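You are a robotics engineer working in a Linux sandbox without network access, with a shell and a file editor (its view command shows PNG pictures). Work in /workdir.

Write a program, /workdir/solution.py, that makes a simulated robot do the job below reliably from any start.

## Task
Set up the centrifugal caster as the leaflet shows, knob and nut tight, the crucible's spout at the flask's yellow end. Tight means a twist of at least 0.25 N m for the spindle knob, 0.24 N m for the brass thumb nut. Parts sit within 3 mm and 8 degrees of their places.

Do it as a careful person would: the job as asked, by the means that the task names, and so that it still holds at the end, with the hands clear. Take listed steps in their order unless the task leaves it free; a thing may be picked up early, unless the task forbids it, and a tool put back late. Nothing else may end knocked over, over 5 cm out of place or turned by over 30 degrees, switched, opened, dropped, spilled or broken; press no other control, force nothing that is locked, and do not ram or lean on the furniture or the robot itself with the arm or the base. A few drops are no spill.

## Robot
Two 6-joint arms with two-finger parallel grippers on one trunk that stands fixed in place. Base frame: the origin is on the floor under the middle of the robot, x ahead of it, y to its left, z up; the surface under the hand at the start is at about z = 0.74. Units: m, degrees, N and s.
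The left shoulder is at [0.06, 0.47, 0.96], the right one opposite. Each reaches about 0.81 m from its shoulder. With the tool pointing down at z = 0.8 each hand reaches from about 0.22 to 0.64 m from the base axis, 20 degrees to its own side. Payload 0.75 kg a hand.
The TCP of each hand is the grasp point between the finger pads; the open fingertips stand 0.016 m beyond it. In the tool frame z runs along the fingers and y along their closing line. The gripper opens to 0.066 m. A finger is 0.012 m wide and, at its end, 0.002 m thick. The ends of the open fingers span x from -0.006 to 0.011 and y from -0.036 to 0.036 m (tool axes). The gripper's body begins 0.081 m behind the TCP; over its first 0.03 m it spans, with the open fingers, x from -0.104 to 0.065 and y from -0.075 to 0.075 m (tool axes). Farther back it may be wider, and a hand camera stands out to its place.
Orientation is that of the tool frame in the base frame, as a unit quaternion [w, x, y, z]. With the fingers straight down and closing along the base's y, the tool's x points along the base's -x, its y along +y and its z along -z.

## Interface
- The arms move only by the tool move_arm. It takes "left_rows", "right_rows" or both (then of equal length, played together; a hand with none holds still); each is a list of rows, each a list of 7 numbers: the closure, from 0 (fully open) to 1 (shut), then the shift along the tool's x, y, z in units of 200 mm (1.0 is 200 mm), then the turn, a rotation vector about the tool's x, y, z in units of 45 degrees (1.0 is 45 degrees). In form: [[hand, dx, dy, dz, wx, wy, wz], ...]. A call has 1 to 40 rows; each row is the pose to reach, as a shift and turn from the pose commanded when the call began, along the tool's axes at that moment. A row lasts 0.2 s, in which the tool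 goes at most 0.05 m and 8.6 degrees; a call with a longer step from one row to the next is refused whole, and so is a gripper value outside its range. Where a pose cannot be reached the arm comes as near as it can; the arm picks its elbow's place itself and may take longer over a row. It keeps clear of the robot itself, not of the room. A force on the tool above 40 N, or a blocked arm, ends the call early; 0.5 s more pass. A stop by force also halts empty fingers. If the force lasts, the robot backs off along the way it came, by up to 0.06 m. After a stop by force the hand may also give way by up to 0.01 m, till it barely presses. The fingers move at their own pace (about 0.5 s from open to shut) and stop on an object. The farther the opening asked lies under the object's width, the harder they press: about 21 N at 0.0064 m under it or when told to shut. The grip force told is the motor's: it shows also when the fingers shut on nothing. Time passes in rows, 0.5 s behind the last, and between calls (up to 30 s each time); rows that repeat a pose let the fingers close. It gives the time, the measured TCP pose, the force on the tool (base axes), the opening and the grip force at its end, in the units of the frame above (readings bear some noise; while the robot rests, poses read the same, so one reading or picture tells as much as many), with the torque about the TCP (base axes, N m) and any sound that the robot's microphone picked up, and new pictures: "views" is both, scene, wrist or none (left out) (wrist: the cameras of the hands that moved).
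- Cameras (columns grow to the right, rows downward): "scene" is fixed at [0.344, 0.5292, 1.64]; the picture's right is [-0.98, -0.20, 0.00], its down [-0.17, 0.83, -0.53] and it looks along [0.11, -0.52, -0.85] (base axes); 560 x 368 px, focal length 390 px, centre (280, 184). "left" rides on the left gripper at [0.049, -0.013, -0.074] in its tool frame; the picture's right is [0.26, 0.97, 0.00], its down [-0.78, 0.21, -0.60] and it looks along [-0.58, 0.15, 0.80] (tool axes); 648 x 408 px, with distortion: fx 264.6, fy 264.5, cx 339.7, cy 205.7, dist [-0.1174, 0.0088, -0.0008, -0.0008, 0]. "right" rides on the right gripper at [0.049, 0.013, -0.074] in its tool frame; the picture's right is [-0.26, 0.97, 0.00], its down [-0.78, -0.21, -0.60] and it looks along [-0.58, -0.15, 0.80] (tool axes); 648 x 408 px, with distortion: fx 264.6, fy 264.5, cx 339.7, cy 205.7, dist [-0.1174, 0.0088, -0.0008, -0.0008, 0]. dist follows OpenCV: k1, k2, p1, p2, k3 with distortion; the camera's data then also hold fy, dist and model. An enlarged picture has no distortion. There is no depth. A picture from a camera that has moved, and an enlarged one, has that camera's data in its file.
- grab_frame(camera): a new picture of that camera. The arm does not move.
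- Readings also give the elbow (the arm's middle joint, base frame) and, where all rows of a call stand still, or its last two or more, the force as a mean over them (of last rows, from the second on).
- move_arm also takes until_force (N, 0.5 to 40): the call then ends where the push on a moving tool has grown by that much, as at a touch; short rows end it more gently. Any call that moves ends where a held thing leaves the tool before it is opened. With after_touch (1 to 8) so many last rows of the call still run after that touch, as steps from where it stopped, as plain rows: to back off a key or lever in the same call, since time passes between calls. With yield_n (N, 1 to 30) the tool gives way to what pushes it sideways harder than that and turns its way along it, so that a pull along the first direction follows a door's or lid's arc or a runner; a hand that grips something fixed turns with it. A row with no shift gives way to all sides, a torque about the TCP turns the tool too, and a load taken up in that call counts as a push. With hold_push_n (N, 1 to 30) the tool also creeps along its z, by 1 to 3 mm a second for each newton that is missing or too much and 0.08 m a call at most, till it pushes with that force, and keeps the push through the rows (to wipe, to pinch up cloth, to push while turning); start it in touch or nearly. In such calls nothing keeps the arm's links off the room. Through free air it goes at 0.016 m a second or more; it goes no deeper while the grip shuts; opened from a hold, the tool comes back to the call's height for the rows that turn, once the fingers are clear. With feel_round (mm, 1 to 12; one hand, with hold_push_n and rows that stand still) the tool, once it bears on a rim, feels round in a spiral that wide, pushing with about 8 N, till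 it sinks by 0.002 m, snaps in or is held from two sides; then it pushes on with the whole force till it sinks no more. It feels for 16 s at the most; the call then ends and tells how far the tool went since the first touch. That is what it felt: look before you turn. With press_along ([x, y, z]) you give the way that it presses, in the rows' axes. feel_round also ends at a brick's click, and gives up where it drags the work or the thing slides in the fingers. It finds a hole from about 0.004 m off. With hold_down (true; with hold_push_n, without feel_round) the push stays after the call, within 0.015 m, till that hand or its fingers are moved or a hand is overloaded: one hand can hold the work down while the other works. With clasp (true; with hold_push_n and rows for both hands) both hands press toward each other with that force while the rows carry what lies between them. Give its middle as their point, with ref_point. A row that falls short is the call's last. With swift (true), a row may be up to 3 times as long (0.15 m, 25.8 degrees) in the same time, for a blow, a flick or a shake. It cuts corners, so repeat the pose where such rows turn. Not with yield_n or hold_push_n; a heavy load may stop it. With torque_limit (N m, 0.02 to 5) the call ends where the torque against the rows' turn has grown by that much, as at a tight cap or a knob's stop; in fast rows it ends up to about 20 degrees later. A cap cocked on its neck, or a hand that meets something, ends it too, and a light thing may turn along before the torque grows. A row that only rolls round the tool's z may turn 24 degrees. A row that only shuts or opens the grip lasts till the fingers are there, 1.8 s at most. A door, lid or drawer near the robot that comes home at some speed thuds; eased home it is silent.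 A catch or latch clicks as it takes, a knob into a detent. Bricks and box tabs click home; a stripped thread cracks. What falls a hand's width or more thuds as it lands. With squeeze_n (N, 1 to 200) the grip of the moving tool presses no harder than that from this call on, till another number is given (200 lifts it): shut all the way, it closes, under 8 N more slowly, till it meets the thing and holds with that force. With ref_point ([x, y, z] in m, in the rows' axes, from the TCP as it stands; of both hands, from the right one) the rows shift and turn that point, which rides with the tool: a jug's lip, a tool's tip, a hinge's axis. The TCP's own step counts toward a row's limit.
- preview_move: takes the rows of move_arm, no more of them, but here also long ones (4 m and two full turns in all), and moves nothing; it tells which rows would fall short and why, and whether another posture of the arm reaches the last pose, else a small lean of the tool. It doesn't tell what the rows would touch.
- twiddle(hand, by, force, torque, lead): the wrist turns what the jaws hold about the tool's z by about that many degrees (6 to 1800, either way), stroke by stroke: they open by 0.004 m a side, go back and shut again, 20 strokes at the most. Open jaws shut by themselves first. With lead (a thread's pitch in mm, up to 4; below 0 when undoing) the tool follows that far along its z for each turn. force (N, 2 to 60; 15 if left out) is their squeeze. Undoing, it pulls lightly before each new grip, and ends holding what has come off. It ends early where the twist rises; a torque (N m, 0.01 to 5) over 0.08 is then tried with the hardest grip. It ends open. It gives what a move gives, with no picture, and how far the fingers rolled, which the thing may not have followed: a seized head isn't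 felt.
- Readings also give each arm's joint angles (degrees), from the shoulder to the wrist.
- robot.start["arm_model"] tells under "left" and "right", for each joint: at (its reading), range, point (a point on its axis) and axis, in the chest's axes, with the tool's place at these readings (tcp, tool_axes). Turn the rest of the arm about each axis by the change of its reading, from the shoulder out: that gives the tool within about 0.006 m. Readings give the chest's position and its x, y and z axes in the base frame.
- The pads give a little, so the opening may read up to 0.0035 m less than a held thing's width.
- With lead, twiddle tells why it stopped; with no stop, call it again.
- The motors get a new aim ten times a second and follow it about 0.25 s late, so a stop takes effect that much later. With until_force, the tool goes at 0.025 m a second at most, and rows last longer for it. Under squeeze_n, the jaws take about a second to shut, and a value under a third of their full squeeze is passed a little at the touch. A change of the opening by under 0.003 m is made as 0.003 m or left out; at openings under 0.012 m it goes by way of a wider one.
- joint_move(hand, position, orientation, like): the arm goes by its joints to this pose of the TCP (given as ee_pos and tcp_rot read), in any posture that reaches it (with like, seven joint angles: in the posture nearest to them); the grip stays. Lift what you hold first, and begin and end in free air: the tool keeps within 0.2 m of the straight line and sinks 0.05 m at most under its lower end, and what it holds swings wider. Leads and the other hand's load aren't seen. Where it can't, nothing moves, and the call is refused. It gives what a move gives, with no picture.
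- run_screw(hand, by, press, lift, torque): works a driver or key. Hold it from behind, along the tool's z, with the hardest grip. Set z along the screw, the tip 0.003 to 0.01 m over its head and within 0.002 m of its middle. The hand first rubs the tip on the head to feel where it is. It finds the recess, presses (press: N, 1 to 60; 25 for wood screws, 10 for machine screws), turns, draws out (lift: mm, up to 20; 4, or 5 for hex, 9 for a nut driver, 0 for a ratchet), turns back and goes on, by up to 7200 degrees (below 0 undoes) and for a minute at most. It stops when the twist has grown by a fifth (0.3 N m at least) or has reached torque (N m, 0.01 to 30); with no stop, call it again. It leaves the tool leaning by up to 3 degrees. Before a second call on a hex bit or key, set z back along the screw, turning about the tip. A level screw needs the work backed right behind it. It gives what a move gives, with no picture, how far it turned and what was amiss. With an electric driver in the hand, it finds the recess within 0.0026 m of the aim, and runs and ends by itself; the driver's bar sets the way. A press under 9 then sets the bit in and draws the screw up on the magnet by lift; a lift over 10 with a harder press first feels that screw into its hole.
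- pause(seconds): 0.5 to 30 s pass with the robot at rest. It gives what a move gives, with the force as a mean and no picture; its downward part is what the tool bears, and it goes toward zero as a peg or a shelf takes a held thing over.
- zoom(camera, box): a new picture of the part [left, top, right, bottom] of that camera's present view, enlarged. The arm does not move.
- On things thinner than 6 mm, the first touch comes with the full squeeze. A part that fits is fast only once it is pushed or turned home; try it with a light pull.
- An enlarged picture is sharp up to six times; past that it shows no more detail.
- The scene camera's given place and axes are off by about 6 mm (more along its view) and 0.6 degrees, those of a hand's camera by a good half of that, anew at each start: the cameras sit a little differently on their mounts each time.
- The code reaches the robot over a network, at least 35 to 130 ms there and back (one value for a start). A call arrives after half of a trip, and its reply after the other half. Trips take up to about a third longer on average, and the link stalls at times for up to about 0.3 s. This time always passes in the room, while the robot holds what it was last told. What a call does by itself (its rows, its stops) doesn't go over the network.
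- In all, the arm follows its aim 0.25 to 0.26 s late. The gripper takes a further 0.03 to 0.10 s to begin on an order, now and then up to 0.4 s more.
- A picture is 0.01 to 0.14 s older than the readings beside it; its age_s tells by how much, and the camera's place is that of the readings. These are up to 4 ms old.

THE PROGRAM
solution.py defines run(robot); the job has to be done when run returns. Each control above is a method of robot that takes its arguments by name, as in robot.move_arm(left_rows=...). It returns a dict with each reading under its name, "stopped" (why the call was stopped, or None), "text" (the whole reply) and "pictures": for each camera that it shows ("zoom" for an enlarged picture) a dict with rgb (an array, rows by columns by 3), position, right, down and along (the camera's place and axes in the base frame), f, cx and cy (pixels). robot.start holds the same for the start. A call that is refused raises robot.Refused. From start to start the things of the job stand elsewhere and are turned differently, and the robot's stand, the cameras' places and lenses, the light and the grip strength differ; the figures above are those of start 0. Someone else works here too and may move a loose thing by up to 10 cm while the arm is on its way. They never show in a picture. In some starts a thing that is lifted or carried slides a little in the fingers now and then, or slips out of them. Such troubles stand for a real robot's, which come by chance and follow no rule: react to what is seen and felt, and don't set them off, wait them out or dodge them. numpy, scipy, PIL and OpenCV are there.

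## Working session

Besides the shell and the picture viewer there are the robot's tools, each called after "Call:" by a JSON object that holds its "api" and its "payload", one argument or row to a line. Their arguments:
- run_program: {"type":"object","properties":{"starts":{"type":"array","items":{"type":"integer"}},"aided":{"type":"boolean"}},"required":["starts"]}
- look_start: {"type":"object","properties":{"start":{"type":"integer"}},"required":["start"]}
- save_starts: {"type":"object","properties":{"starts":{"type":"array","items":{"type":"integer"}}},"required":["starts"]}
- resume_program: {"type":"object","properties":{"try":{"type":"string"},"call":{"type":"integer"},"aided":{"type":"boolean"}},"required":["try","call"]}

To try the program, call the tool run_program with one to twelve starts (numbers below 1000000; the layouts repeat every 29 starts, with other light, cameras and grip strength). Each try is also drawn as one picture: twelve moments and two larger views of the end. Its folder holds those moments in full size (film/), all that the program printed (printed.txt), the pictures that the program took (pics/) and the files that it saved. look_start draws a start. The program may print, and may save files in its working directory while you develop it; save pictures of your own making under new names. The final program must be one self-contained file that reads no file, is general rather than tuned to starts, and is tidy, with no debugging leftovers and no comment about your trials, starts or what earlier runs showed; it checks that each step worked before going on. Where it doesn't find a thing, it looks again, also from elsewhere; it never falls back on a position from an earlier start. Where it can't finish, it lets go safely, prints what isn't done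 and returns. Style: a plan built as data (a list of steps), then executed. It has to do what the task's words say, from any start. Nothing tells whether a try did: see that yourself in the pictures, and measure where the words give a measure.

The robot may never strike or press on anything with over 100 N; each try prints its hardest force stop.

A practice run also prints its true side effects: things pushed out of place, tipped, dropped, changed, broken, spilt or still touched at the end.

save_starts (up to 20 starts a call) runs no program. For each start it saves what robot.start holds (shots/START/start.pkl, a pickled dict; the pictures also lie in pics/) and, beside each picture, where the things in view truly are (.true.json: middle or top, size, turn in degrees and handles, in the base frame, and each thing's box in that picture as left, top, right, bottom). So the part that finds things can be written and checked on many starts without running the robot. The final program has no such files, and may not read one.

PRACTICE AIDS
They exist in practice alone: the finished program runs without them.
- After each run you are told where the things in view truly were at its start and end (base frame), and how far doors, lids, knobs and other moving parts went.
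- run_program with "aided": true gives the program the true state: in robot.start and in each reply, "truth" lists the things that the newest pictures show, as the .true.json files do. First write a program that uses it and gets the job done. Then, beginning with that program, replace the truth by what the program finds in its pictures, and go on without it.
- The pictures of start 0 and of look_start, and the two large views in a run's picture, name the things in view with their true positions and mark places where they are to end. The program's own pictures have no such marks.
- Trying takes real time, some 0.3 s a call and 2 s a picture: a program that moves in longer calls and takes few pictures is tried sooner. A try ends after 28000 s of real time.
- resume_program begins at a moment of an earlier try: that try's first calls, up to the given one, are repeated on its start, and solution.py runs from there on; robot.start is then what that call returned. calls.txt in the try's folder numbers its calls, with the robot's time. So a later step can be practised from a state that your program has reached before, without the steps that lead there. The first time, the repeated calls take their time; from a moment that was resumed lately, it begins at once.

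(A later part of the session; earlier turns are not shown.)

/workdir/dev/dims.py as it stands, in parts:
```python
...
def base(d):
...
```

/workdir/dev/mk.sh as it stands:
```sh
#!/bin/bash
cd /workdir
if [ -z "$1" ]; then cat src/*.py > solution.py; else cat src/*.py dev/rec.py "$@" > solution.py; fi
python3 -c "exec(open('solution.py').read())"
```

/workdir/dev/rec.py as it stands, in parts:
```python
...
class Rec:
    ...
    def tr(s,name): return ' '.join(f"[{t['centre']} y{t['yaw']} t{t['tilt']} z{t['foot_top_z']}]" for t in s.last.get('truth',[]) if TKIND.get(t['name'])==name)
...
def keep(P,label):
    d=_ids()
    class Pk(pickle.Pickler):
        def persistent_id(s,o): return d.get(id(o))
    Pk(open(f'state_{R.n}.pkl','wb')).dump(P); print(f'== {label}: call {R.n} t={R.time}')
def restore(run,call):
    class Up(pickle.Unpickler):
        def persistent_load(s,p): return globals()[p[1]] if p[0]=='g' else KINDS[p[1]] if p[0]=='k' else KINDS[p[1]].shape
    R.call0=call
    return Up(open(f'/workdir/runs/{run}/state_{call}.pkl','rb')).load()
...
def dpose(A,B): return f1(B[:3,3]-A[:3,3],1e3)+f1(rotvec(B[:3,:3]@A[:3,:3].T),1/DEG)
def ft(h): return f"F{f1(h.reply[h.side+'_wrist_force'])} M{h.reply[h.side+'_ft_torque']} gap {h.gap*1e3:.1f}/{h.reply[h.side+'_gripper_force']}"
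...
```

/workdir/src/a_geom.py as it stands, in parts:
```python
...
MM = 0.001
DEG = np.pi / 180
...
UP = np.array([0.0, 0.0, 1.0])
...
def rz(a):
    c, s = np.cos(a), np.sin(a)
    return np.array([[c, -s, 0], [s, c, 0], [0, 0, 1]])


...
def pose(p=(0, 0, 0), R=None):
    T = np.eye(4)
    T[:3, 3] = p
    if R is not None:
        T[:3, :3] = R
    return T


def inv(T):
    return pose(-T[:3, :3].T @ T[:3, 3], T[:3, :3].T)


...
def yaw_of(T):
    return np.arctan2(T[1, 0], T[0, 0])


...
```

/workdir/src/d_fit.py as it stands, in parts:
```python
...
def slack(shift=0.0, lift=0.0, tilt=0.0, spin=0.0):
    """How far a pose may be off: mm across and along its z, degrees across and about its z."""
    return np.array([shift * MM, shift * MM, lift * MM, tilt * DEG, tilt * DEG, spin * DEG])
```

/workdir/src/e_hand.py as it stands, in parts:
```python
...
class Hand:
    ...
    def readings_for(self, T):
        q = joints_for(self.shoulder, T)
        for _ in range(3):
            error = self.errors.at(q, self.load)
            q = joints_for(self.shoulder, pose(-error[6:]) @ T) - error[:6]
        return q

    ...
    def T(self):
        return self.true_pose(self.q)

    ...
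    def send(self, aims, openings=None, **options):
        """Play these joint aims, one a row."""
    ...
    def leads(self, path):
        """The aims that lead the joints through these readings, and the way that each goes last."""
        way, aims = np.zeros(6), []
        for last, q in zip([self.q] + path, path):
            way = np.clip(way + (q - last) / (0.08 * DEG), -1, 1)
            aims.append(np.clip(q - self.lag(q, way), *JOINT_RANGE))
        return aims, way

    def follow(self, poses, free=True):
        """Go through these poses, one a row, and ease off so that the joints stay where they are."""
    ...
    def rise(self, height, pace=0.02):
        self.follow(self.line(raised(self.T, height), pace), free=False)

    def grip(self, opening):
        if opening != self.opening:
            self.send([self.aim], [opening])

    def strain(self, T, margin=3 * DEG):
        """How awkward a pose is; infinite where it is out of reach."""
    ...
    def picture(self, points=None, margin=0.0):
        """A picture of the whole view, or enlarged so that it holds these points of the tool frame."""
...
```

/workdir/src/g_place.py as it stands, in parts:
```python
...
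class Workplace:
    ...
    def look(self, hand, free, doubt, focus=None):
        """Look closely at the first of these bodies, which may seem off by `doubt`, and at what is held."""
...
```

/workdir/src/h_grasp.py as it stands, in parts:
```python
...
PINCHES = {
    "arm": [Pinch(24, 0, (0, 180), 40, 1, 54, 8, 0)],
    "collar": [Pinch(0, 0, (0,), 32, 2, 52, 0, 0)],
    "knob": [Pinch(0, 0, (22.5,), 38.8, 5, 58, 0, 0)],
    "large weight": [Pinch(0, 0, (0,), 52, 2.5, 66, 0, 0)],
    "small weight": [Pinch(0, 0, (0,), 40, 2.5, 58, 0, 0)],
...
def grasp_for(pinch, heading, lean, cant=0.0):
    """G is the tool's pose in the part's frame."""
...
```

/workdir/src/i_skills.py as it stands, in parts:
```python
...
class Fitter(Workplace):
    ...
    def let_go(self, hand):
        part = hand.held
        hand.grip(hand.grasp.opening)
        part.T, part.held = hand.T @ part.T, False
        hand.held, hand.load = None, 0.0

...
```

```bash
cd /workdir && for s in 4; do sed -n '/== surveyed/,/Traceback/p' runs/016_start$s/log.txt | cut -c1-200; done
```

```text
== surveyed: call 48 t=78.1
arm move 4.301637355547618 left 32.0 0.276568821999998
  49 l grip 54 F(1.4 -0.6 2.0) M[0.01, 0.15, -0.06] gap 54.0/0.2
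  50 r follow 9 to (280.0 -420.0 1060.0) miss (1.8 0.2 1.0)(0.2 -0.1 -0.1) F(2.9 0.0 0.6) M[0.07, -0.02, 0.0] gap 66.0/0.1
  51 l follow 26 to (252.0 -34.1 820.2) miss (-1.5 0.2 -0.1)(-0.1 -0.1 -0.0) F(-1.0 2.5 -0.7) M[0.02, 0.06, 0.03] gap 54.0/0.1
  52 l pic33 arm ok=True sup 0.88/473 tool moved rel. (-2.7 -4.4 -1.6)(-0.2 0.9 -0.3)
  53 l follow 4 to (253.2 -30.6 782.2) miss (-0.8 0.2 -2.6)(0.3 0.2 -0.0) F(0.8 0.7 0.3) M[0.08, 0.08, -0.07] gap 54.0/0.0
  54 l pic34 arm ok=True sup 0.93/481 tool moved rel. (-0.0 -0.4 -0.2)(-0.1 0.1 -0.1)
  55 l follow 2 to (253.2 -30.7 763.2) miss (0.3 0.5 -1.0)(0.2 -0.1 -0.0) F(-0.6 0.8 0.1) M[0.09, 0.12, -0.1] gap 54.0/0.1
  56 l pic35 arm ok=True sup 0.95/484 tool moved rel. (0.0 -0.1 0.2)(0.1 -0.1 0.0)
  57 l follow 1 to (253.2 -30.3 760.2) miss (-0.0 -0.7 1.5)(-0.1 -0.0 0.0) F(-1.9 1.9 0.3) M[-0.01, -0.06, 0.03] gap 54.0/0.2
  58 l follow 1 to (253.2 -30.3 760.2) miss (0.2 -0.8 0.5)(-0.2 -0.1 0.1) F(2.2 -3.8 -0.1) M[0.05, 0.06, -0.11] gap 54.0/0.0
  59 l grip 0 F(1.4 -1.1 0.1) M[0.09, -0.16, 0.07] gap 40.2/33.2
  60 l follow 4 to (253.3 -31.3 785.8) miss (-1.5 0.7 -7.4)(0.4 0.4 -0.1) F(-0.6 -1.0 -6.5) M[-0.02, -0.1, 0.08] gap 40.1/32.5
  61 l pic36 held arm sup 0.95/437 change (0.2 -0.2 0.4)(0.6 -0.5 -0.5) at (254.3 -7.9 757.4) tilt 1.2 true [[0.243, -0.024, 0.79] y-98.0 t1 z[0.757, 0.824]]
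== taken arm: call 61 t=100.3
  62 l follow 12 to (465.0 -20.8 901.1) miss (-0.8 -1.1 -0.7)(-0.1 0.1 -0.0) F(-6.9 6.8 -6.9) M[-0.1, -0.04, 0.08] gap 40.1/32.8
  63 l pic37 held arm sup 0.94/441 change (0.1 -0.0 0.2)(0.5 -0.0 -0.3) at (464.3 0.5 878.9) tilt 0.7 true [[0.455, -0.012, 0.912] y-90.0 t1 z[0.878, 0.945]]
  63 l pic37 base ok=True sup 0.78/55 tool moved rel. (-0.5 0.0 0.4)(-0.0 -0.1 -0.2)
  64 l follow 4 to (464.9 -20.8 875.3) miss (0.0 -0.9 -0.0)(0.1 0.2 0.1) F(-6.2 6.7 -7.2) M[-0.1, -0.05, 0.08] gap 40.1/32.6
  65 l pic38 held arm sup 0.95/428 change (-0.0 -0.0 0.1)(-0.1 -0.0 0.1) at (464.8 0.8 854.2) tilt 0.1 true [[0.456, -0.012, 0.887] y-90.0 t0 z[0.854, 0.92]]
  65 l pic38 base ok=True sup 0.83/88 tool moved rel. (1.0 0.4 1.6)(-0.0 -0.0 -0.2)
  66 l follow 2 to (464.9 -20.7 866.3) miss (1.3 -0.8 -0.4)(-0.2 -0.2 0.1) F(-4.0 4.1 -5.4) M[0.04, -0.04, 0.0] gap 40.1/32.8
  67 l follow 1 to (464.9 -20.7 866.3) miss (1.1 -0.4 -0.5)(-0.1 -0.2 0.1) F(0.7 0.1 -4.4) M[0.12, 0.1, -0.11] gap 40.1/32.4
  68 l follow 1 to (464.9 -20.7 866.3) miss (-0.2 0.5 -3.6)(0.1 0.1 0.1) F(-4.3 4.6 -6.7) M[-0.06, -0.03, 0.06] gap 40.1/33.2
  69 l follow 1 to (464.9 -20.7 866.3) miss (0.6 -0.3 0.6)(0.1 0.0 0.2) F(-4.8 5.2 -7.0) M[0.09, -0.04, 0.03] gap 40.1/32.5
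  70 l pic39 held arm sup 0.95/423 change (0.0 0.0 0.0)(-0.1 -0.0 0.1) at (465.6 1.5 845.4) tilt 0.1 true [[0.456, -0.012, 0.877] y-90.0 t0 z[0.843, 0.91]]
  70 l pic39 base ok=True sup 0.83/92 tool moved rel. (0.1 0.3 0.6)(0.0 0.0 -0.0)
  71 l follow 1 to (465.0 -20.7 865.4) miss (-0.5 -0.4 1.0)(-0.1 0.2 0.0) F(-6.6 7.0 -5.9) M[-0.08, -0.08, 0.1] gap 40.0/32.8
  72 l follow 1 to (465.0 -20.7 865.4) miss (-0.9 0.3 -0.4)(0.1 0.1 -0.1) F(-5.0 4.7 -6.0) M[-0.09, -0.03, 0.04] gap 40.0/32.7
  73 l follow 1 to (465.0 -20.7 865.4) miss (0.2 -0.6 3.2)(-0.1 -0.0 -0.1) F(-7.5 6.2 -5.8) M[-0.13, -0.07, 0.07] gap 40.0/32.9
  74 l follow 2 to (465.0 -20.7 865.4) miss (0.3 -0.8 2.6)(-0.1 -0.2 -0.2) F(-8.1 6.5 -5.9) M[-0.09, -0.08, 0.09] gap 40.0/32.8
  75 l follow 1 to (465.0 -20.7 865.4) miss (0.5 -1.0 1.6)(-0.2 -0.2 0.0) F(-3.3 3.1 -3.5) M[0.0, 0.0, -0.02] gap 40.0/33.1
== hover arm: call 75 t=118.7
  76 l follow 5 to (465.0 -20.7 857.4) miss (-0.2 0.3 -3.2)(0.0 0.0 0.0) F(0.9 -0.6 -5.0) M[0.04, -0.06, -0.01] gap 40.0/32.5
   height asked 34 is (-0.2 0.3 30.8)(0.0 0.0 0.0)
  77 l follow 1 to (465.0 -20.7 852.4) miss (0.5 0.2 -1.9)(0.1 -0.0 0.1) F(1.7 -1.3 -4.4) M[0.06, 0.11, -0.08] gap 40.0/32.7
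   height asked 29 is (0.5 0.3 27.1)(0.1 -0.0 0.1)
  78 l follow 2 to (465.0 -20.7 847.4) miss (-0.3 -0.1 -1.5)(0.1 0.1 -0.3) F(-7.5 7.0 -5.3) M[-0.07, -0.1, 0.04] gap 40.0/32.1
   height asked 24 is (-0.2 -0.1 22.5)(0.1 0.1 -0.3)
  79 l follow 2 to (465.0 -20.7 842.4) miss (0.8 0.0 -1.9)(0.1 -0.2 0.0) F(-1.1 2.3 -5.1) M[-0.01, 0.1, 0.01] gap 40.0/32.4
   height asked 19 is (0.9 0.1 17.1)(0.1 -0.2 0.0)
  80 l follow 2 to (465.0 -20.7 837.4) miss (0.6 0.2 -3.9)(0.2 0.1 0.1) F(5.2 -2.8 -3.9) M[0.12, 0.19, -0.06] gap 40.0/32.6
   height asked 14 is (0.5 0.2 10.1)(0.2 0.1 0.1)
  81 l follow 1 to (465.0 -20.7 832.4) miss (-0.2 0.2 -1.6)(0.1 -0.0 -0.1) F(-5.3 5.1 -6.8) M[0.02, -0.15, 0.02] gap 39.8/32.5
   height asked 9 is (-0.2 0.3 7.5)(0.1 -0.0 -0.1)
  82 l follow 2 to (465.0 -20.7 827.4) miss (0.5 0.3 -0.9)(0.1 0.0 0.1) F(-4.4 5.4 -0.8) M[-0.08, -0.04, 0.0] gap 39.8/32.1
   height asked 4 is (0.4 0.4 3.1)(0.1 0.0 0.1)
  83 l follow 3 to (465.0 -20.7 822.4) miss (0.7 0.3 4.0)(-0.2 -0.0 0.1) F(-3.3 6.7 2.8) M[0.08, -0.05, 0.11] gap 39.8/32.7
   height asked -1 is (0.7 0.2 3.0)(-0.2 -0.0 0.1)
  84 l pic40 held arm sup 0.89/388 change (-0.5 -0.1 -0.9)(0.7 2.9 -0.6) at (465.6 1.8 806.0) tilt 2.9 true [[0.456, -0.013, 0.836] y-90.0 t3 z[0.795, 0.878]]
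== down arm: call 84 t=131.0
  85 l grip 54 F(5.2 -5.3 -0.5) M[0.11, 0.1, -0.07] gap 53.9/0.1
  86 l follow 3 to (467.1 -21.9 885.3) miss (-0.3 0.6 -5.8)(0.2 0.0 0.1) F(8.7 -7.7 -0.1) M[0.11, 0.13, -0.07] gap 53.9/0.0
[[0.455, -0.011, 0.835] y-90.0 t0 z[0.802, 0.868]]
collar move 0.8737169695056168 left 20.0 0.6887342420000024
  88 l grip 52 F(-2.8 2.4 -1.9) M[-0.14, -0.1, 0.07] gap 50.9/0.1
  89 l follow 28 to (461.6 254.8 819.1) miss (-2.3 2.4 0.4)(-0.0 0.2 -0.0) F(-1.9 1.4 0.1) M[0.09, 0.12, 0.02] gap 50.9/0.0
  90 l pic42 collar ok=True sup 0.96/115 tool moved rel. (0.0 1.7 -2.5)(0.0 0.2 0.1)
  91 l follow 4 to (460.6 253.5 781.1) miss (-3.1 1.5 -2.4)(0.2 0.6 -0.1) F(-1.4 2.0 -0.6) M[-0.1, -0.05, 0.0] gap 50.9/0.1
  92 l pic43 collar ok=True sup 0.87/115 tool moved rel. (-0.2 0.2 0.5)(-0.1 -0.1 0.0)
  93 l follow 2 to (461.0 253.0 762.1) miss (-0.7 -0.2 -0.3)(-0.2 -0.0 -0.1) F(1.9 -1.3 0.7) M[0.1, 0.11, 0.1] gap 50.9/0.0
  94 l pic44 collar ok=True sup 0.88/115 tool moved rel. (-0.3 0.2 -0.2)(-0.0 0.1 0.1)
  95 l follow 1 to (460.9 252.9 759.1) miss (0.2 0.5 0.8)(0.1 -0.1 -0.1) F(-1.2 2.3 0.3) M[-0.12, -0.07, -0.02] gap 50.9/0.2
  96 l grip 0 F(0.7 -0.8 -0.4) M[0.14, 0.03, 0.0] gap 30.6/32.7
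  97 l follow 4 to (460.9 252.8 784.9) miss (-0.9 1.0 -3.3)(0.3 0.3 -0.1) F(2.0 -1.1 -0.9) M[0.1, 0.08, 0.1] gap 30.6/33.0
  98 l pic45 held collar sup 0.97/97 change (0.8 -0.1 -0.4)(0.1 0.0 -0.0) at (460.0 253.4 761.9) tilt 0.2 true [[0.445, 0.256, 0.767] y-66.0 t0 z[0.762, 0.772]]
== taken collar: call 98 t=150.7
  99 l follow 25 to (465.1 1.2 899.7) miss (-0.6 -0.3 -0.9)(0.1 0.1 -0.1) F(-6.2 4.9 -2.6) M[-0.1, -0.07, 0.03] gap 30.6/33.3
  100 l pic46 held collar sup 0.96/97 change (0.0 0.1 -0.1)(-0.1 0.1 0.0) at (464.7 1.7 879.3) tilt 0.2 true [[0.455, 0.003, 0.883] y-158.0 t0 z[0.878, 0.888]]
  100 l pic46 base ok=True sup 0.82/267 tool moved rel. (-0.9 -1.1 0.4)(-0.2 0.1 -0.0)
  101 l follow 4 to (465.1 1.2 873.6) miss (0.3 0.7 -0.4)(0.1 -0.1 0.1) F(-1.7 1.0 -1.2) M[-0.07, 0.01, 0.04] gap 30.6/33.1
  102 l pic47 held collar sup 0.93/97 change (-0.1 -0.1 0.3)(0.6 -0.2 -0.2) at (465.5 2.5 853.2) tilt 0.5 true [[0.456, 0.005, 0.857] y-157.0 t0 z[0.852, 0.862]]
  102 l pic47 base ok=True sup 0.84/213 tool moved rel. (0.0 -0.0 0.0)(-0.1 0.0 -0.0)
  103 l follow 2 to (465.0 1.3 864.8) miss (-0.3 0.0 -2.4)(0.0 0.0 0.2) F(6.9 -6.4 0.5) M[0.1, 0.11, -0.01] gap 30.6/32.7
  104 l pic48 held collar sup 0.89/97 change (0.2 0.0 -0.3)(-0.3 0.2 0.1) at (464.9 2.1 842.6) tilt 0.4 true [[0.455, 0.005, 0.846] y-157.0 t0 z[0.841, 0.851]]
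  104 l pic48 base ok=True sup 0.82/197 tool moved rel. (-0.0 0.2 -0.2)(-0.0 0.0 0.0)
== hover collar: call 104 t=161.0
  105 l follow 4 to (465.1 1.2 855.6) miss (-0.6 0.7 -2.9)(0.4 0.2 0.0) F(-5.3 4.2 -2.1) M[-0.12, -0.06, 0.05] gap 30.6/32.9
   height asked 22 is (-0.6 0.8 19.1)(0.4 0.2 0.0)
  106 l follow 2 to (465.1 1.2 850.6) miss (-0.1 0.4 0.1)(0.2 -0.1 -0.1) F(-5.2 5.4 -1.5) M[-0.12, -0.07, 0.02] gap 30.6/33.2
   height asked 17 is (-0.0 0.5 17.1)(0.2 -0.1 -0.1)
  107 l follow 3 to (465.1 1.2 845.6) miss (-0.4 -0.1 0.4)(-0.1 -0.0 -0.2) F(-5.7 5.9 -1.1) M[-0.11, -0.13, 0.0] gap 30.6/33.0
   height asked 12 is (-0.4 -0.2 12.4)(-0.1 -0.0 -0.2)
  108 l follow 3 to (465.1 1.2 840.6) miss (-0.6 0.5 -2.5)(0.3 0.0 -0.1) F(2.2 -1.8 -1.2) M[0.05, 0.11, -0.04] gap 30.6/32.7
   height asked 7 is (-0.6 0.6 4.5)(0.3 0.0 -0.1)
  109 l follow 2 to (465.1 1.2 835.6) miss (0.2 0.4 0.3)(0.1 -0.1 -0.0) F(-5.5 5.9 -0.9) M[-0.1, -0.02, 0.02] gap 30.6/32.6
   height asked 2 is (0.3 0.4 2.3)(0.1 -0.1 -0.0)
  110 l follow 3 to (465.1 1.2 830.6) miss (0.2 0.0 5.5)(0.0 -0.1 -0.3) F(-11.6 10.9 -2.5) M[-0.09, -0.06, 0.03] gap 30.6/33.2
   height asked -3 is (0.3 0.0 2.5)(0.0 -0.1 -0.3)
  111 l pic49 held collar sup 0.91/58 change (0.1 -0.0 -0.1)(-0.0 0.3 0.0) at (465.4 1.7 816.4) tilt 0.3 true [[0.456, 0.004, 0.82] y-157.0 t0 z[0.815, 0.825]]
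== down collar: call 111 t=171.0
  112 l grip 52 F(-4.6 4.4 -0.7) M[-0.11, -0.06, 0.05] gap 51.6/0.1
  113 l follow 4 to (465.0 1.5 895.9) miss (-0.6 -0.2 -1.3)(0.2 0.2 -0.2) F(-1.7 2.2 -0.3) M[0.04, -0.03, 0.01] gap 51.6/0.1
[[0.456, 0.005, 0.819] y-157.0 t0 z[0.814, 0.824]]
knob move 0.6745424198049803 left 20.0 0.24385551700000008
  115 l grip 58 F(-5.4 6.3 -2.6) M[-0.14, -0.1, 0.02] gap 57.6/0.1
  116 l follow 26 to (505.8 321.9 822.1) miss (0.7 -0.4 0.1)(0.1 0.1 -0.1) F(4.2 -2.6 -0.1) M[0.14, 0.11, 0.04] gap 57.6/0.1
  117 l pic51 knob ok=True sup 0.91/209 tool moved rel. (1.1 -2.8 -0.6)(0.0 0.1 0.2)
  118 l follow 4 to (504.4 324.8 784.1) miss (0.0 0.2 -0.6)(0.0 -0.0 0.0) F(2.4 -1.5 -0.7) M[-0.02, 0.06, 0.02] gap 57.6/0.1
  119 l pic52 knob ok=True sup 0.93/189 tool moved rel. (0.1 0.3 0.2)(0.1 0.1 0.1)
  120 l follow 2 to (504.2 324.7 765.1) miss (-1.3 0.6 0.8)(0.1 0.2 0.1) F(-2.0 1.0 -0.2) M[0.08, 0.04, 0.0] gap 57.6/0.1
  121 l pic53 knob ok=True sup 0.96/189 tool moved rel. (0.0 -0.1 -0.1)(0.1 0.1 -0.0)
  122 l follow 2 to (504.1 324.9 762.1) miss (-0.4 0.1 -1.1)(0.1 0.1 -0.3) F(-2.6 1.4 0.3) M[-0.05, -0.08, -0.05] gap 57.6/0.1
  123 l grip 0 F(-2.9 0.6 -0.1) M[0.04, -0.01, -0.02] gap 40.4/32.9
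  124 l follow 4 to (503.6 324.6 786.0) miss (-0.5 0.3 -1.6)(0.1 0.2 -0.0) F(-1.3 1.4 -2.8) M[-0.1, -0.12, -0.04] gap 40.4/33.4
  125 l pic54 held knob sup 0.89/189 change (0.4 -0.1 -0.5)(0.1 0.1 -0.2) at (503.7 325.0 763.8) tilt 0.1 true [[0.486, 0.329, 0.774] y119.0 t0 z[0.764, 0.784]]
== taken knob: call 125 t=191.4
  126 l follow 25 to (464.9 2.1 900.6) miss (-1.3 0.9 -0.6)(0.1 0.2 -0.0) F(-4.9 5.1 -2.8) M[-0.12, -0.1, 0.07] gap 40.4/32.7
  127 l pic55 held knob sup 0.93/189 change (0.0 0.0 -0.0)(0.1 0.0 -0.1) at (463.9 2.6 879.4) tilt 0.3 true [[0.455, 0.005, 0.888] y0.0 t0 z[0.878, 0.898]]
  127 l pic55 base ok=True sup 0.82/250 tool moved rel. (-0.3 -0.2 -0.0)(0.0 -0.0 -0.1)
  128 l follow 4 to (464.9 2.0 874.6) miss (-0.6 0.2 -1.5)(0.1 0.1 -0.1) F(-4.6 5.5 -2.4) M[-0.13, -0.1, -0.01] gap 40.4/33.2
  129 l pic56 held knob sup 0.93/189 change (0.1 -0.0 -0.0)(0.0 0.1 0.0) at (464.5 2.1 852.4) tilt 0.2 true [[0.456, 0.005, 0.861] y0.0 t0 z[0.851, 0.871]]
  129 l pic56 base ok=True sup 0.84/194 tool moved rel. (0.1 0.0 0.2)(-0.0 -0.1 -0.0)
  130 l follow 1 to (464.9 2.0 865.6) miss (0.3 -0.4 -1.2)(-0.0 -0.1 0.1) F(-1.5 2.0 -2.5) M[-0.16, -0.09, 0.03] gap 40.4/32.6
  131 l pic57 held knob sup 0.94/189 change (-0.0 0.1 0.0)(-0.2 -0.0 -0.0) at (465.6 1.5 843.9) tilt 0.3 true [[0.456, 0.004, 0.852] y0.0 t0 z[0.842, 0.862]]
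  131 l pic57 base ok=True sup 0.86/182 tool moved rel. (-0.1 -0.1 -0.2)(0.0 -0.0 -0.0)
  132 l follow 1 to (464.9 2.0 864.6) miss (-0.7 -1.7 2.3)(-0.2 0.0 0.0) F(-5.3 4.4 -2.5) M[-0.09, -0.06, 0.04] gap 40.4/33.4
  133 l follow 1 to (464.9 2.0 864.6) miss (0.8 -0.9 1.9)(-0.0 -0.4 -0.1) F(5.4 -5.2 0.5) M[0.16, 0.05, -0.04] gap 40.4/32.9
  134 l follow 1 to (464.9 2.0 864.6) miss (-0.5 0.3 -1.6)(0.0 0.1 0.0) F(-2.8 2.5 -1.3) M[-0.08, -0.02, 0.02] gap 40.4/33.3
  135 l follow 1 to (464.9 2.0 864.6) miss (0.5 -0.8 1.6)(-0.2 -0.0 0.2) F(-2.2 2.4 -1.5) M[-0.08, 0.05, -0.03] gap 40.4/33.2
  136 l follow 1 to (464.9 2.0 864.6) miss (0.6 0.2 1.3)(0.2 -0.2 -0.1) F(-4.8 4.3 -1.7) M[-0.11, -0.1, 0.03] gap 40.4/33.0
== hover knob: call 136 t=208.1
  137 l follow 5 to (464.9 2.0 856.6) miss (-1.0 0.3 -1.9)(0.1 0.1 -0.2) F(0.1 0.0 -0.3) M[-0.1, -0.24, 0.05] gap 40.3/33.1
   height asked 12 is (-1.1 0.3 10.1)(0.1 0.1 -0.2)
  138 l follow 2 to (464.9 2.0 851.6) miss (-0.8 0.1 3.0)(-0.1 -0.1 -0.1) F(-4.2 3.2 4.0) M[0.0, -0.06, -0.01] gap 40.3/32.5
   height asked 7 is (-0.8 0.1 10.0)(-0.1 -0.1 -0.1)
  139 l follow 5 to (464.9 2.0 846.6) miss (-0.9 0.1 8.1)(-0.0 0.0 -0.0) F(-10.5 11.2 2.3) M[0.03, 0.02, -0.02] gap 40.3/32.9
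   height asked 2 is (-0.9 0.1 10.1)(-0.0 0.0 -0.0)
  140 l follow 7 to (464.9 2.0 841.6) miss (-0.6 -0.8 13.0)(-0.2 -0.2 -0.3) F(-11.1 13.2 10.6) M[-0.27, 0.06, -0.16] gap 40.1/31.3
   height asked -3 is (-0.5 -0.9 10.0)(-0.2 -0.2 -0.3)
  141 l pic58 held knob sup 0.95/189 change (1.0 0.0 -0.5)(-1.5 0.4 -3.3) at (464.6 2.1 834.3) tilt 0.3 true [[0.455, 0.005, 0.843] y3.0 t0 z[0.833, 0.853]]
== down knob: call 141 t=216.2
  142 l grip 58 F(-0.3 -0.6 -0.3) M[0.06, 0.09, -0.01] gap 58.1/0.0
  143 l follow 4 to (463.9 2.0 914.7) miss (-0.0 -0.9 -4.6)(0.1 0.2 -0.1) F(7.6 -7.7 0.8) M[0.14, 0.1, 0.02] gap 58.1/0.0
[[0.455, 0.005, 0.843] y3.0 t0 z[0.833, 0.853]]
```

```bash
cd /workdir && for s in 18 12; do sed -n '/== surveyed/,/Traceback/p' runs/016_start$s/log.txt | cut -c1-200 | sed -n '2p;9,$p'; done
```

```text
arm move 1.8744564367522254 right 20.0 0.35054205700000196
  36 r pic24 arm ok=True sup 0.68/472 tool moved rel. (0.1 -0.1 0.3)(0.2 -0.0 -0.0)
  37 r follow 2 to (410.3 -147.6 758.1) miss (0.1 -0.8 0.1)(0.1 0.1 0.0) F(-3.5 -3.0 -1.1) M[0.1, -0.17, 0.01] gap 54.0/0.1
  38 r grip 0 F(-4.3 -2.7 0.6) M[0.17, -0.17, -0.04] gap 39.9/27.6
  39 r follow 4 to (410.3 -148.1 783.3) miss (-0.5 -0.6 -0.4)(-0.0 0.1 0.1) F(5.7 4.3 -5.5) M[-0.14, 0.12, 0.06] gap 39.9/26.7
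  40 r pic25 held arm sup 0.82/438 change (-1.2 -0.0 0.0)(0.2 0.2 -0.3) at (385.9 -153.9 764.4) tilt 0.3 true [[0.393, -0.148, 0.797] y8.0 t0 z[0.764, 0.831]]
== taken arm: call 40 t=58.6
  41 r follow 23 to (462.5 -20.7 897.8) miss (1.5 0.4 -1.3)(-0.0 -0.0 0.1) F(-6.3 -5.6 -7.2) M[0.15, -0.09, -0.01] gap 39.9/27.1
  42 r pic26 held arm sup 0.87/412 change (0.1 0.0 0.1)(-0.2 -0.0 0.1) at (463.8 3.9 878.5) tilt 0.2 true [[0.456, -0.008, 0.91] y-90.0 t0 z[0.877, 0.944]]
  42 r pic26 base ok=True sup 0.88/86 tool moved rel. (-1.1 1.8 0.8)(0.3 0.1 -0.0)
  43 r follow 4 to (462.4 -20.6 871.9) miss (-0.4 0.3 0.9)(-0.0 -0.0 0.1) F(-5.5 -4.8 -6.4) M[0.13, -0.12, -0.04] gap 39.9/27.1
  44 r pic27 held arm sup 0.90/373 change (0.1 0.0 0.0)(-0.1 0.1 0.0) at (461.6 3.9 854.8) tilt 0.2 true [[0.455, -0.01, 0.886] y-90.0 t0 z[0.852, 0.921]]
  44 r pic27 base ok=True sup 0.91/88 tool moved rel. (0.3 0.0 -0.8)(0.2 0.1 -0.1)
  45 r follow 2 to (462.4 -20.6 863.0) miss (0.0 0.0 -1.3)(0.0 -0.0 0.2) F(-1.3 -1.1 -6.6) M[0.11, -0.11, -0.1] gap 39.9/26.7
  46 r pic28 held arm sup 0.89/363 change (-0.0 -0.0 -0.0)(0.2 -0.0 -0.1) at (462.3 3.8 843.3) tilt 0.3 true [[0.455, -0.01, 0.875] y-90.0 t1 z[0.841, 0.91]]
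  46 r pic28 base ok=True sup 0.90/82 tool moved rel. (-0.3 -0.3 0.5)(-0.0 -0.1 0.0)
  47 r follow 1 to (462.4 -20.6 862.0) miss (-0.1 0.1 0.3)(-0.0 -0.1 -0.1) F(4.9 4.9 -4.4) M[-0.1, 0.19, 0.08] gap 39.9/27.7
== hover arm: call 47 t=69.4
  48 r follow 5 to (462.4 -20.6 854.0) miss (0.1 0.8 1.4)(-0.0 -0.0 0.1) F(-6.8 -5.9 -6.6) M[0.12, -0.08, -0.04] gap 39.9/27.3
   height asked 34 is (0.0 0.8 35.4)(-0.0 -0.0 0.1)
  49 r follow 4 to (462.4 -20.6 849.0) miss (0.2 0.1 -2.5)(-0.2 -0.0 0.1) F(4.3 4.5 -4.4) M[-0.1, 0.09, 0.04] gap 39.9/27.3
   height asked 29 is (0.2 0.1 26.5)(-0.2 -0.0 0.1)
  50 r follow 2 to (462.4 -20.6 844.0) miss (0.1 0.2 0.3)(0.1 -0.1 -0.1) F(-5.8 -5.0 -6.5) M[0.15, -0.09, -0.06] gap 39.9/26.9
   height asked 24 is (0.2 0.2 24.3)(0.1 -0.1 -0.1)
  51 r follow 3 to (462.4 -20.6 839.0) miss (-0.2 0.7 -1.3)(0.1 0.0 0.0) F(0.9 0.8 -5.5) M[0.04, 0.04, -0.02] gap 39.9/26.9
   height asked 19 is (-0.2 0.7 17.7)(0.1 0.0 0.0)
  52 r follow 2 to (462.4 -20.6 834.0) miss (-0.4 -0.0 -2.4)(-0.0 0.1 -0.0) F(4.7 5.3 -4.8) M[-0.14, 0.1, 0.02] gap 39.9/27.1
   height asked 14 is (-0.4 -0.0 11.6)(-0.0 0.1 -0.0)
  53 r follow 2 to (462.4 -20.6 829.0) miss (0.1 -0.1 -3.3)(-0.1 0.0 0.0) F(0.9 -0.1 -5.4) M[0.0, -0.01, 0.02] gap 39.9/27.1
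   height asked 9 is (0.1 -0.1 5.7)(-0.1 0.0 0.0)
  54 r follow 1 to (462.4 -20.6 824.0) miss (-0.2 0.1 -0.0)(-0.2 0.1 0.2) F(-7.0 -7.6 -7.1) M[0.2, -0.14, -0.04] gap 39.9/26.8
   height asked 4 is (-0.4 0.1 3.9)(-0.2 0.1 0.2)
  55 r follow 3 to (462.4 -20.6 819.0) miss (-0.4 0.2 2.8)(-0.0 0.2 0.3) F(-10.8 -10.0 -5.5) M[0.19, -0.13, 0.0] gap 39.9/27.0
   height asked -1 is (-0.6 0.2 1.8)(-0.0 0.2 0.3)
  56 r pic29 held arm sup 0.84/423 change (-0.1 -0.0 -0.3)(-0.1 -0.4 0.2) at (461.9 3.7 804.0) tilt 0.5 true [[0.455, -0.01, 0.835] y-90.0 t0 z[0.802, 0.868]]
== down arm: call 56 t=82.0
  57 r grip 54 F(2.8 2.2 -0.9) M[-0.11, 0.11, 0.1] gap 54.0/0.0
  58 r follow 4 to (463.8 -19.2 882.7) miss (1.0 -0.2 0.6)(-0.0 -0.2 0.1) F(7.0 6.3 0.7) M[-0.06, 0.18, 0.02] gap 54.0/0.0
[[0.455, -0.011, 0.835] y-90.0 t0 z[0.802, 0.868]]
collar move 3.6854353982021286 left 40.0 2.247564484999998
  60 l grip 52 F(-1.1 0.4 0.7) M[0.02, 0.01, -0.02] gap 52.1/0.1
  61 r follow 23 to (280.0 -420.0 1060.0) miss (-1.3 1.1 0.6)(0.1 -0.3 -0.1) F(-0.8 0.8 -1.2) M[0.04, -0.12, -0.02] gap 54.0/0.1
  62 l follow 28 to (437.2 147.6 819.1) miss (1.7 -0.4 2.7)(-0.2 -0.3 -0.2) F(0.2 0.2 1.7) M[0.11, -0.19, 0.08] gap 52.1/0.1
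  63 l pic31 collar ok=True sup 0.83/102 tool moved rel. (4.5 2.9 0.7)(0.1 -0.4 -0.1)
  64 l follow 5 to (433.8 144.7 781.1) miss (13.1 -0.9 26.9)(-1.6 -3.2 0.4) F(-6.8 9.4 21.9) M[0.13, -0.5, 0.12] gap 52.1/0.1
  65 l follow 3 to (433.8 144.7 781.1) miss (13.5 -1.4 26.2)(-1.5 -3.0 0.4) F(-6.1 9.5 22.1) M[0.11, -0.57, 0.18] gap 52.2/0.2
  66 l follow 3 to (433.8 144.7 781.1) miss (13.8 -1.6 25.7)(-1.7 -3.0 0.6) F(-0.9 6.8 23.6) M[0.13, -0.64, 0.16] gap 52.6/2.6
  67 l follow 3 to (433.8 144.7 781.1) miss (13.9 -1.7 25.3)(-1.7 -3.2 0.5) F(0.8 7.4 22.6) M[0.1, -0.58, 0.13] gap 52.6/1.6
  68 l follow 3 to (433.8 144.7 781.1) miss (13.4 -1.8 25.1)(-1.6 -3.2 0.2) F(-0.2 9.9 29.7) M[0.23, -0.85, 0.24] gap 53.0/2.8
  69 l pic32 collar ok=True sup 0.90/105 tool moved rel. (-0.0 0.6 -0.6)(0.0 -0.1 0.0)
   STOPPED move_arm stopped in row 5 (left hand): the force on the tool passed its limit at 41 N (the readings are from after the stop); the commanded pose is now the measured one
  70 l follow 5 to (434.0 144.2 762.1) miss (18.6 -1.2 44.5)(-2.1 -5.0 0.4) F(-1.3 2.2 7.1) M[0.1, -0.38, 0.13] gap 52.4/1.8
Traceback (most recent call last):
arm move 3.060792468170446 left 28.0 0.2579990599999995
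  40 l follow 2 to (285.4 67.1 761.4) miss (0.4 -1.2 0.9)(-0.1 -0.1 0.1) F(-0.8 0.8 0.0) M[-0.04, -0.13, 0.13] gap 54.1/0.0
  41 l pic27 arm ok=True sup 0.90/458 tool moved rel. (-0.3 -0.2 0.5)(0.1 -0.2 -0.1)
  42 l follow 2 to (285.8 67.7 758.4) miss (0.0 -0.2 -0.0)(-0.1 -0.0 -0.3) F(0.2 -0.6 -0.3) M[0.03, 0.04, -0.08] gap 54.1/0.1
  43 l grip 0 F(-2.2 1.1 0.0) M[0.02, -0.19, 0.09] gap 39.9/26.6
  44 l follow 4 to (286.2 67.4 783.5) miss (-0.1 0.8 -5.0)(0.3 0.4 0.1) F(0.8 -0.2 -7.0) M[0.03, 0.15, -0.03] gap 39.9/27.0
  45 l pic28 held arm sup 0.93/436 change (0.7 -0.1 -0.1)(0.3 -0.5 -0.2) at (284.4 90.9 760.0) tilt 0.8 true [[0.279, 0.079, 0.793] y-92.0 t0 z[0.76, 0.827]]
== taken arm: call 45 t=60.4
   STOPPED move_arm stopped in row 6 (left hand): the held thing left the tool; the commanded pose is now the measured one
  46 l follow 13 to (516.5 40.8 898.5) miss (-131.2 12.1 -62.8)(-1.2 0.1 -1.6) F(3.4 -2.0 0.6) M[0.07, 0.03, -0.11] gap 0.0/21.0
Traceback (most recent call last):
```

```bash
cd /workdir && cat > dev/e9.py <<'EOF'
def main(R):
    P=restore('016_start4',141); h=P.hands[0]; part=h.held
    A=pose(P.base.T[:3,3]+UP*0.084, rz(yaw_of(h.T@part.T)))
    G=h.grasp.G; z=10
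    P.let_go(h)
    def at(a,z): return A@pose(UP*z*MM,rz(a*DEG))@G
    print([ (a,round(h.strain(at(a,5)),1)) for a in range(-90,91,15)])
    G=inv(A)@pose(A[:3,3])@grasp_for(PINCHES['knob'][0],yaw_of(A@G)+np.pi,24*DEG).G
    print([ (a,round(h.strain(at(a,5)),1)) for a in range(-90,91,15)])
    a0=0
    for k in range(30):
        h.follow([at(a,z) for a in np.linspace(a0,45,int(abs(45-a0)/7.5)+1)],free=False)
        ok=P.look(h,{part:slack(0.1,3,0.1,15)},2*MM); z=(part.T[2,3]-A[2,3])/MM
        print('STROKE',k,'z',round(z,2),'yaw',round(yaw_of(part.T)/DEG,1),R.tr('knob'))
        h.grip(0.0)
        path=[h.readings_for(at(a,z-0.5)) for a in np.linspace(45,-45,19)[1:]]
        aims,way=h.leads(path)
        try: h.send(aims+[aims[-1]],torque_limit=0.3)
        except Trouble as e: print('TIGHT?',e,ft(h),dpose(at(45,z),h.T)); h.picture(); print(R.tr('knob')); keep(P,'tight'); break
        print('TURNED',ft(h),dpose(at(-45,z),h.T))
        h.grip(0.056); a0=-45; keep(P,'stroke')
    h.grip(0.056); h.rise(0.06)
EOF
dev/mk.sh dev/e9.py
```

```text
(no output)
```

Call:
{"api": "resume_program", "payload": {
  "try": "016_start4",
  "call": 141,
  "aided": true
}}

```text
start 4: the program ran to its end; ended at 508 s after 128 calls; force stops 0; side effects: none; picture: runs/017_start4/film.png
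truly, at the start (base frame, m): caster arm middle [0.244, -0.024, 0.773], turned -98.0 degrees; spindle collar middle [0.446, 0.256, 0.745], turned -66.0 degrees; large counterweight middle [0.471, 0.171, 0.746], turned -82.0 degrees; large counterweight middle [0.347, 0.107, 0.746], turned 145.0 degrees; small counterweight middle [0.37, 0.271, 0.746], turned -114.0 degrees; crucible carriage middle [0.414, -0.223, 0.748], turned 111.0 degrees; crucible middle [0.307, -0.272, 0.758], turned -110.0 degrees; flask cradle middle [0.292, -0.368, 0.752], turned -126.0 degrees; plaster flask middle [0.523, -0.23, 0.771], turned -119.0 degrees; spindle knob middle [0.487, 0.329, 0.75], turned 119.0 degrees; brass thumb nut middle [0.232, 0.291, 0.747], turned -29.0 degrees; flask rest middle [0.524, -0.229, 0.746], turned -119.0 degrees; leaflet middle [0.671, 0.051, 0.873], turned -94.0 degrees; pink wax ring middle [0.35, -0.465, 0.765], turned 0.0 degrees; pink wax ring middle [0.3, -0.465, 0.765], turned 0.0 degrees; pink wax ring middle [0.4, -0.465, 0.765], turned 0.0 degrees
truly, at the end (base frame, m): caster arm middle [0.455, -0.011, 0.835], turned -90.0 degrees; spindle collar middle [0.456, 0.005, 0.819], turned -157.0 degrees; large counterweight middle [0.471, 0.171, 0.746], turned -82.0 degrees; large counterweight middle [0.347, 0.107, 0.746], turned 145.0 degrees; small counterweight middle [0.37, 0.271, 0.746], turned -114.0 degrees; crucible carriage middle [0.414, -0.223, 0.748], turned 111.0 degrees; crucible middle [0.307, -0.272, 0.758], turned -110.0 degrees; flask cradle middle [0.292, -0.368, 0.752], turned -126.0 degrees; plaster flask middle [0.523, -0.23, 0.771], turned -119.0 degrees; spindle knob middle [0.455, 0.005, 0.834], turned -26.0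 degrees; leaflet middle [0.671, 0.051, 0.873], turned -94.0 degrees; pink wax ring middle [0.3, -0.465, 0.765], turned 0.0 degrees; flask rest middle [0.524, -0.229, 0.746], turned -119.0 degrees; pink wax ring middle [0.35, -0.465, 0.765], turned 0.0 degrees; green wax ring middle [0.3, -0.515, 0.764], turned 0.0 degrees; blue wax ring middle [0.35, -0.515, 0.764], turned 0.0 degrees
```

```bash
cd /workdir && head -12 runs/017_start4/log.txt | cut -c1-260; grep -E "STROKE|TURNED|TIGHT|STOPPED|SOUND|^\[\[" runs/017_start4/log.txt | paste - - | cut -c1-250 | sed 's/\[0.45[0-9], 0.00[0-9], //'; tail -n 9 runs/017_start4/log.txt | cut -c1-260
```

```text
  142 l grip 58 F(-6.4 6.3 -0.9) M[-0.12, -0.06, 0.01] gap 58.1/0.0
[(-90, inf), (-75, inf), (-60, inf), (-45, np.float64(2.3)), (-30, np.float64(0.8)), (-15, np.float64(0.3)), (0, np.float64(0.1)), (15, np.float64(0.0)), (30, np.float64(0.0)), (45, np.float64(0.2)), (60, np.float64(0.7)), (75, np.float64(2.1)), (90, inf)]
[(-90, inf), (-75, inf), (-60, inf), (-45, np.float64(1.6)), (-30, np.float64(0.5)), (-15, np.float64(0.2)), (0, np.float64(0.1)), (15, np.float64(0.0)), (30, np.float64(0.0)), (45, np.float64(0.1)), (60, np.float64(0.5)), (75, np.float64(1.5)), (90, inf)]
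  143 l follow 7 to (464.1 2.2 856.2) miss (0.5 0.8 -1.2)(0.0 0.1 0.2) F(-1.5 2.6 -1.4) M[-0.1, -0.02, -0.07] gap 58.1/0.0
  144 l pic1 knob ok=True sup 0.89/189 tool moved rel. (-1.3 0.4 -0.1)(0.4 0.2 0.1)
STROKE 0 z 8.59 yaw -88.3 [[0.455, 0.005, 0.843] y3.0 t0 z[0.833, 0.853]]
  145 l grip 0 F(-5.0 5.9 -0.2) M[-0.16, -0.07, -0.02] gap 40.4/33.1
TURNED F(-13.3 12.5 0.2) M[-0.15, -0.47, 0.1] gap 40.3/33.5 (-1.1 -0.7 -1.0)(0.1 0.1 -0.4)
  147 l grip 56 F(-8.2 6.7 0.4) M[-0.09, -0.14, 0.04] gap 56.3/0.0
== stroke: call 147 t=228.9
  148 l follow 13 to (464.1 2.2 854.8) miss (1.4 -0.6 -1.2)(0.1 -0.0 -0.0) F(0.7 -2.1 0.1) M[0.04, 0.02, 0.03] gap 56.3/0.1
  149 l pic2 knob ok=True sup 0.96/189 tool moved rel. (0.1 -0.3 0.3)(0.1 0.0 1.3)
STROKE 0 z 8.59 yaw -88.3 [0.843] y3.0 t0 z[0.833, 0.853]]	TURNED F(-13.3 12.5 0.2) M[-0.15, -0.47, 0.1] gap 40.3/33.5 (-1.1 -0.7 -1.0)(0.1 0.1 -0.4)
STROKE 1 z 8.37 yaw -89.6 [0.843] y-88.0 t0 z[0.833, 0.853]]	TURNED F(-11.9 8.0 -0.2) M[-0.18, -0.29, 0.1] gap 40.0/32.8 (-2.2 -3.5 -0.2)(-0.1 -0.2 -0.4)
STROKE 2 z 7.75 yaw -91.6 [0.842] y180.0 t0 z[0.832, 0.852]]	TURNED F(-11.3 9.6 1.9) M[0.0, -0.08, 0.08] gap 39.8/31.9 (-2.0 -2.5 1.1)(-0.4 -0.0 -0.0)
STROKE 3 z 7.69 yaw -93.4 [0.842] y88.0 t0 z[0.832, 0.852]]	TURNED F(-8.6 5.6 0.8) M[-0.07, -0.16, 0.12] gap 39.6/32.5 (-1.8 -2.6 -0.3)(-0.4 -0.1 0.2)
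STROKE 4 z 7.3 yaw -94.2 [0.842] y-3.0 t0 z[0.832, 0.852]]	TURNED F(-14.2 11.3 1.4) M[-0.3, -0.33, 0.12] gap 39.6/33.2 (-1.7 -2.3 -0.0)(-0.0 -0.0 -0.5)
STROKE 5 z 6.86 yaw -95.8 [0.841] y-94.0 t0 z[0.831, 0.851]]	TURNED F(-12.2 9.8 0.4) M[-0.13, -0.57, 0.1] gap 39.6/32.8 (-1.8 -2.0 0.5)(-0.4 -0.0 -0.6)
STROKE 6 z 6.59 yaw -96.5 [0.841] y175.0 t0 z[0.831, 0.851]]	TURNED F(-11.7 9.4 0.1) M[-0.23, -0.25, 0.12] gap 39.6/32.9 (-1.6 -2.2 -0.5)(-0.2 -0.1 -0.5)
STROKE 7 z 6.3 yaw -96.7 [0.84] y85.0 t0 z[0.83, 0.85]]	TURNED F(-11.5 7.8 0.1) M[-0.18, -0.17, 0.11] gap 39.6/33.2 (-1.8 -2.2 -0.0)(-0.3 -0.1 -0.1)
STROKE 8 z 5.76 yaw -96.4 [0.84] y-5.0 t0 z[0.83, 0.85]]	TURNED F(-13.4 9.6 0.9) M[-0.23, -0.18, 0.12] gap 39.6/33.2 (-1.8 -2.1 0.8)(-0.1 -0.0 -0.3)
STROKE 9 z 5.46 yaw -96.6 [0.84] y-95.0 t0 z[0.83, 0.85]]	TURNED F(-13.0 10.5 0.4) M[-0.24, -0.29, 0.16] gap 39.6/33.2 (-1.4 -2.0 0.0)(-0.1 -0.1 -0.3)
STROKE 10 z 5.15 yaw -96.5 [0.839] y175.0 t0 z[0.829, 0.849]]	TURNED F(-12.4 10.9 0.8) M[-0.17, -0.48, 0.13] gap 39.7/32.8 (-1.3 -1.1 -0.0)(0.0 0.0 -0.4)
STROKE 11 z 4.51 yaw -97.4 [0.839] y84.0 t0 z[0.829, 0.849]]	TURNED F(-13.7 11.0 1.8) M[-0.32, -0.5, 0.12] gap 39.8/32.6 (-1.2 -1.3 1.0)(-0.0 -0.1 -0.6)
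STROKE 12 z 4.39 yaw -98.3 [0.839] y-7.0 t0 z[0.829, 0.849]]	TURNED F(-12.3 10.6 0.7) M[-0.17, -0.26, 0.13] gap 39.8/33.0 (-1.5 -2.1 0.1)(-0.1 -0.0 -0.2)
STROKE 13 z 4.03 yaw -98.3 [0.838] y-97.0 t0 z[0.828, 0.848]]	TURNED F(-11.8 9.1 1.8) M[0.0, -0.33, 0.08] gap 39.8/33.0 (-1.5 -2.0 0.0)(-0.3 -0.0 -0.3)
STROKE 14 z 3.52 yaw -98.6 [0.838] y173.0 t0 z[0.828, 0.848]]	TURNED F(-14.4 9.2 1.2) M[-0.05, -0.5, 0.1] gap 39.8/32.8 (-1.7 -2.1 0.5)(-0.3 -0.1 -0.6)
STROKE 15 z 3.23 yaw -99.2 [0.837] y82.0 t0 z[0.827, 0.847]]	TURNED F(-12.8 8.9 1.8) M[0.03, -0.25, 0.11] gap 39.8/31.8 (-2.0 -3.1 1.7)(-0.5 0.1 -0.5)
STROKE 16 z 3.03 yaw -98.9 [0.837] y-7.0 t0 z[0.827, 0.847]]	TURNED F(-10.4 7.5 -0.3) M[-0.01, -0.25, 0.12] gap 40.0/32.7 (-1.8 -2.4 -0.7)(-0.3 -0.0 -0.1)
STROKE 17 z 2.62 yaw -99.0 [0.837] y-97.0 t0 z[0.827, 0.847]]	TURNED F(-11.4 7.6 0.5) M[-0.02, -0.25, 0.14] gap 40.0/32.4 (-1.5 -2.1 0.5)(-0.5 -0.0 -0.1)
STROKE 18 z 2.11 yaw -99.3 [0.836] y172.0 t0 z[0.826, 0.846]]	TURNED F(-10.5 6.8 0.5) M[0.04, -0.06, 0.06] gap 39.7/33.4 (-2.3 -2.7 0.4)(-0.3 -0.1 -0.1)
STROKE 19 z 1.9 yaw -97.8 [0.836] y84.0 t0 z[0.826, 0.846]]	TURNED F(-13.4 10.4 1.4) M[-0.04, -0.46, 0.1] gap 39.8/32.6 (-1.1 -1.4 0.3)(-0.0 -0.1 -0.4)
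STROKE 20 z 1.64 yaw -98.6 [0.836] y-7.0 t0 z[0.826, 0.846]]	TURNED F(-14.6 10.8 1.0) M[0.0, -0.61, 0.14] gap 39.8/32.8 (-1.6 -2.3 -0.0)(-0.0 -0.0 -0.8)
STROKE 21 z 1.22 yaw -99.3 [0.835] y-98.0 t0 z[0.825, 0.845]]	TURNED F(-13.9 11.2 1.9) M[-0.06, -0.42, 0.12] gap 40.1/32.3 (-1.3 -1.8 0.5)(-0.2 -0.0 -0.5)
STROKE 22 z 0.54 yaw -99.8 [0.835] y172.0 t0 z[0.825, 0.845]]	TURNED F(-12.2 9.2 0.8) M[-0.17, -0.2, 0.15] gap 40.1/32.4 (-1.5 -1.8 0.5)(-0.1 -0.1 -0.0)
STROKE 23 z 0.3 yaw -99.3 [0.834] y82.0 t0 z[0.824, 0.844]]	TURNED F(-10.5 7.5 -1.0) M[-0.03, -0.34, 0.06] gap 40.1/32.9 (-1.5 -1.7 -0.7)(-0.4 -0.0 -0.2)
STROKE 24 z -0.12 yaw -99.6 [0.834] y-8.0 t0 z[0.824, 0.844]]	   STOPPED move_arm stopped in row 5 (left hand): the torque grew by the amount asked; the commanded pose is now the measured one
TIGHT? the left arm stopped: stopped in row 5 (left hand): the torque grew by the amount asked; the commanded pose is now the measured one F(-3.4 4.2 0.1) M[-0.51, -0.1, -0.26] gap 39.7/31.7 (1.1 -0.2 0.3)(-0.2 -0.1 -19.5)	[0.834] y-26
  264 l pic25 knob ok=True sup 0.96/209 tool moved rel. (-0.0 -0.0 0.4)(-0.0 0.0 0.3)
STROKE 24 z -0.12 yaw -99.6 [[0.455, 0.005, 0.834] y-8.0 t0 z[0.824, 0.844]]
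  265 l grip 0 F(-1.5 3.5 0.0) M[-0.22, 0.02, -0.11] gap 40.2/33.1
   STOPPED move_arm stopped in row 5 (left hand): the torque grew by the amount asked; the commanded pose is now the measured one
TIGHT? the left arm stopped: stopped in row 5 (left hand): the torque grew by the amount asked; the commanded pose is now the measured one F(-3.4 4.2 0.1) M[-0.51, -0.1, -0.26] gap 39.7/31.7 (1.1 -0.2 0.3)(-0.2 -0.1 -19.5)
[[0.455, 0.005, 0.834] y-26.0 t0 z[0.824, 0.844]]
== tight: call 267 t=504.7
  268 l grip 56 F(-3.9 5.2 -0.6) M[-0.12, -0.08, 0.01] gap 55.7/0.1
  269 l follow 3 to (465.0 2.4 906.4) miss (2.9 -3.0 15.7)(-1.3 -1.1 0.4) F(1.5 -0.6 0.0) M[-0.12, 0.0, 0.0] gap 55.7/0.1
```

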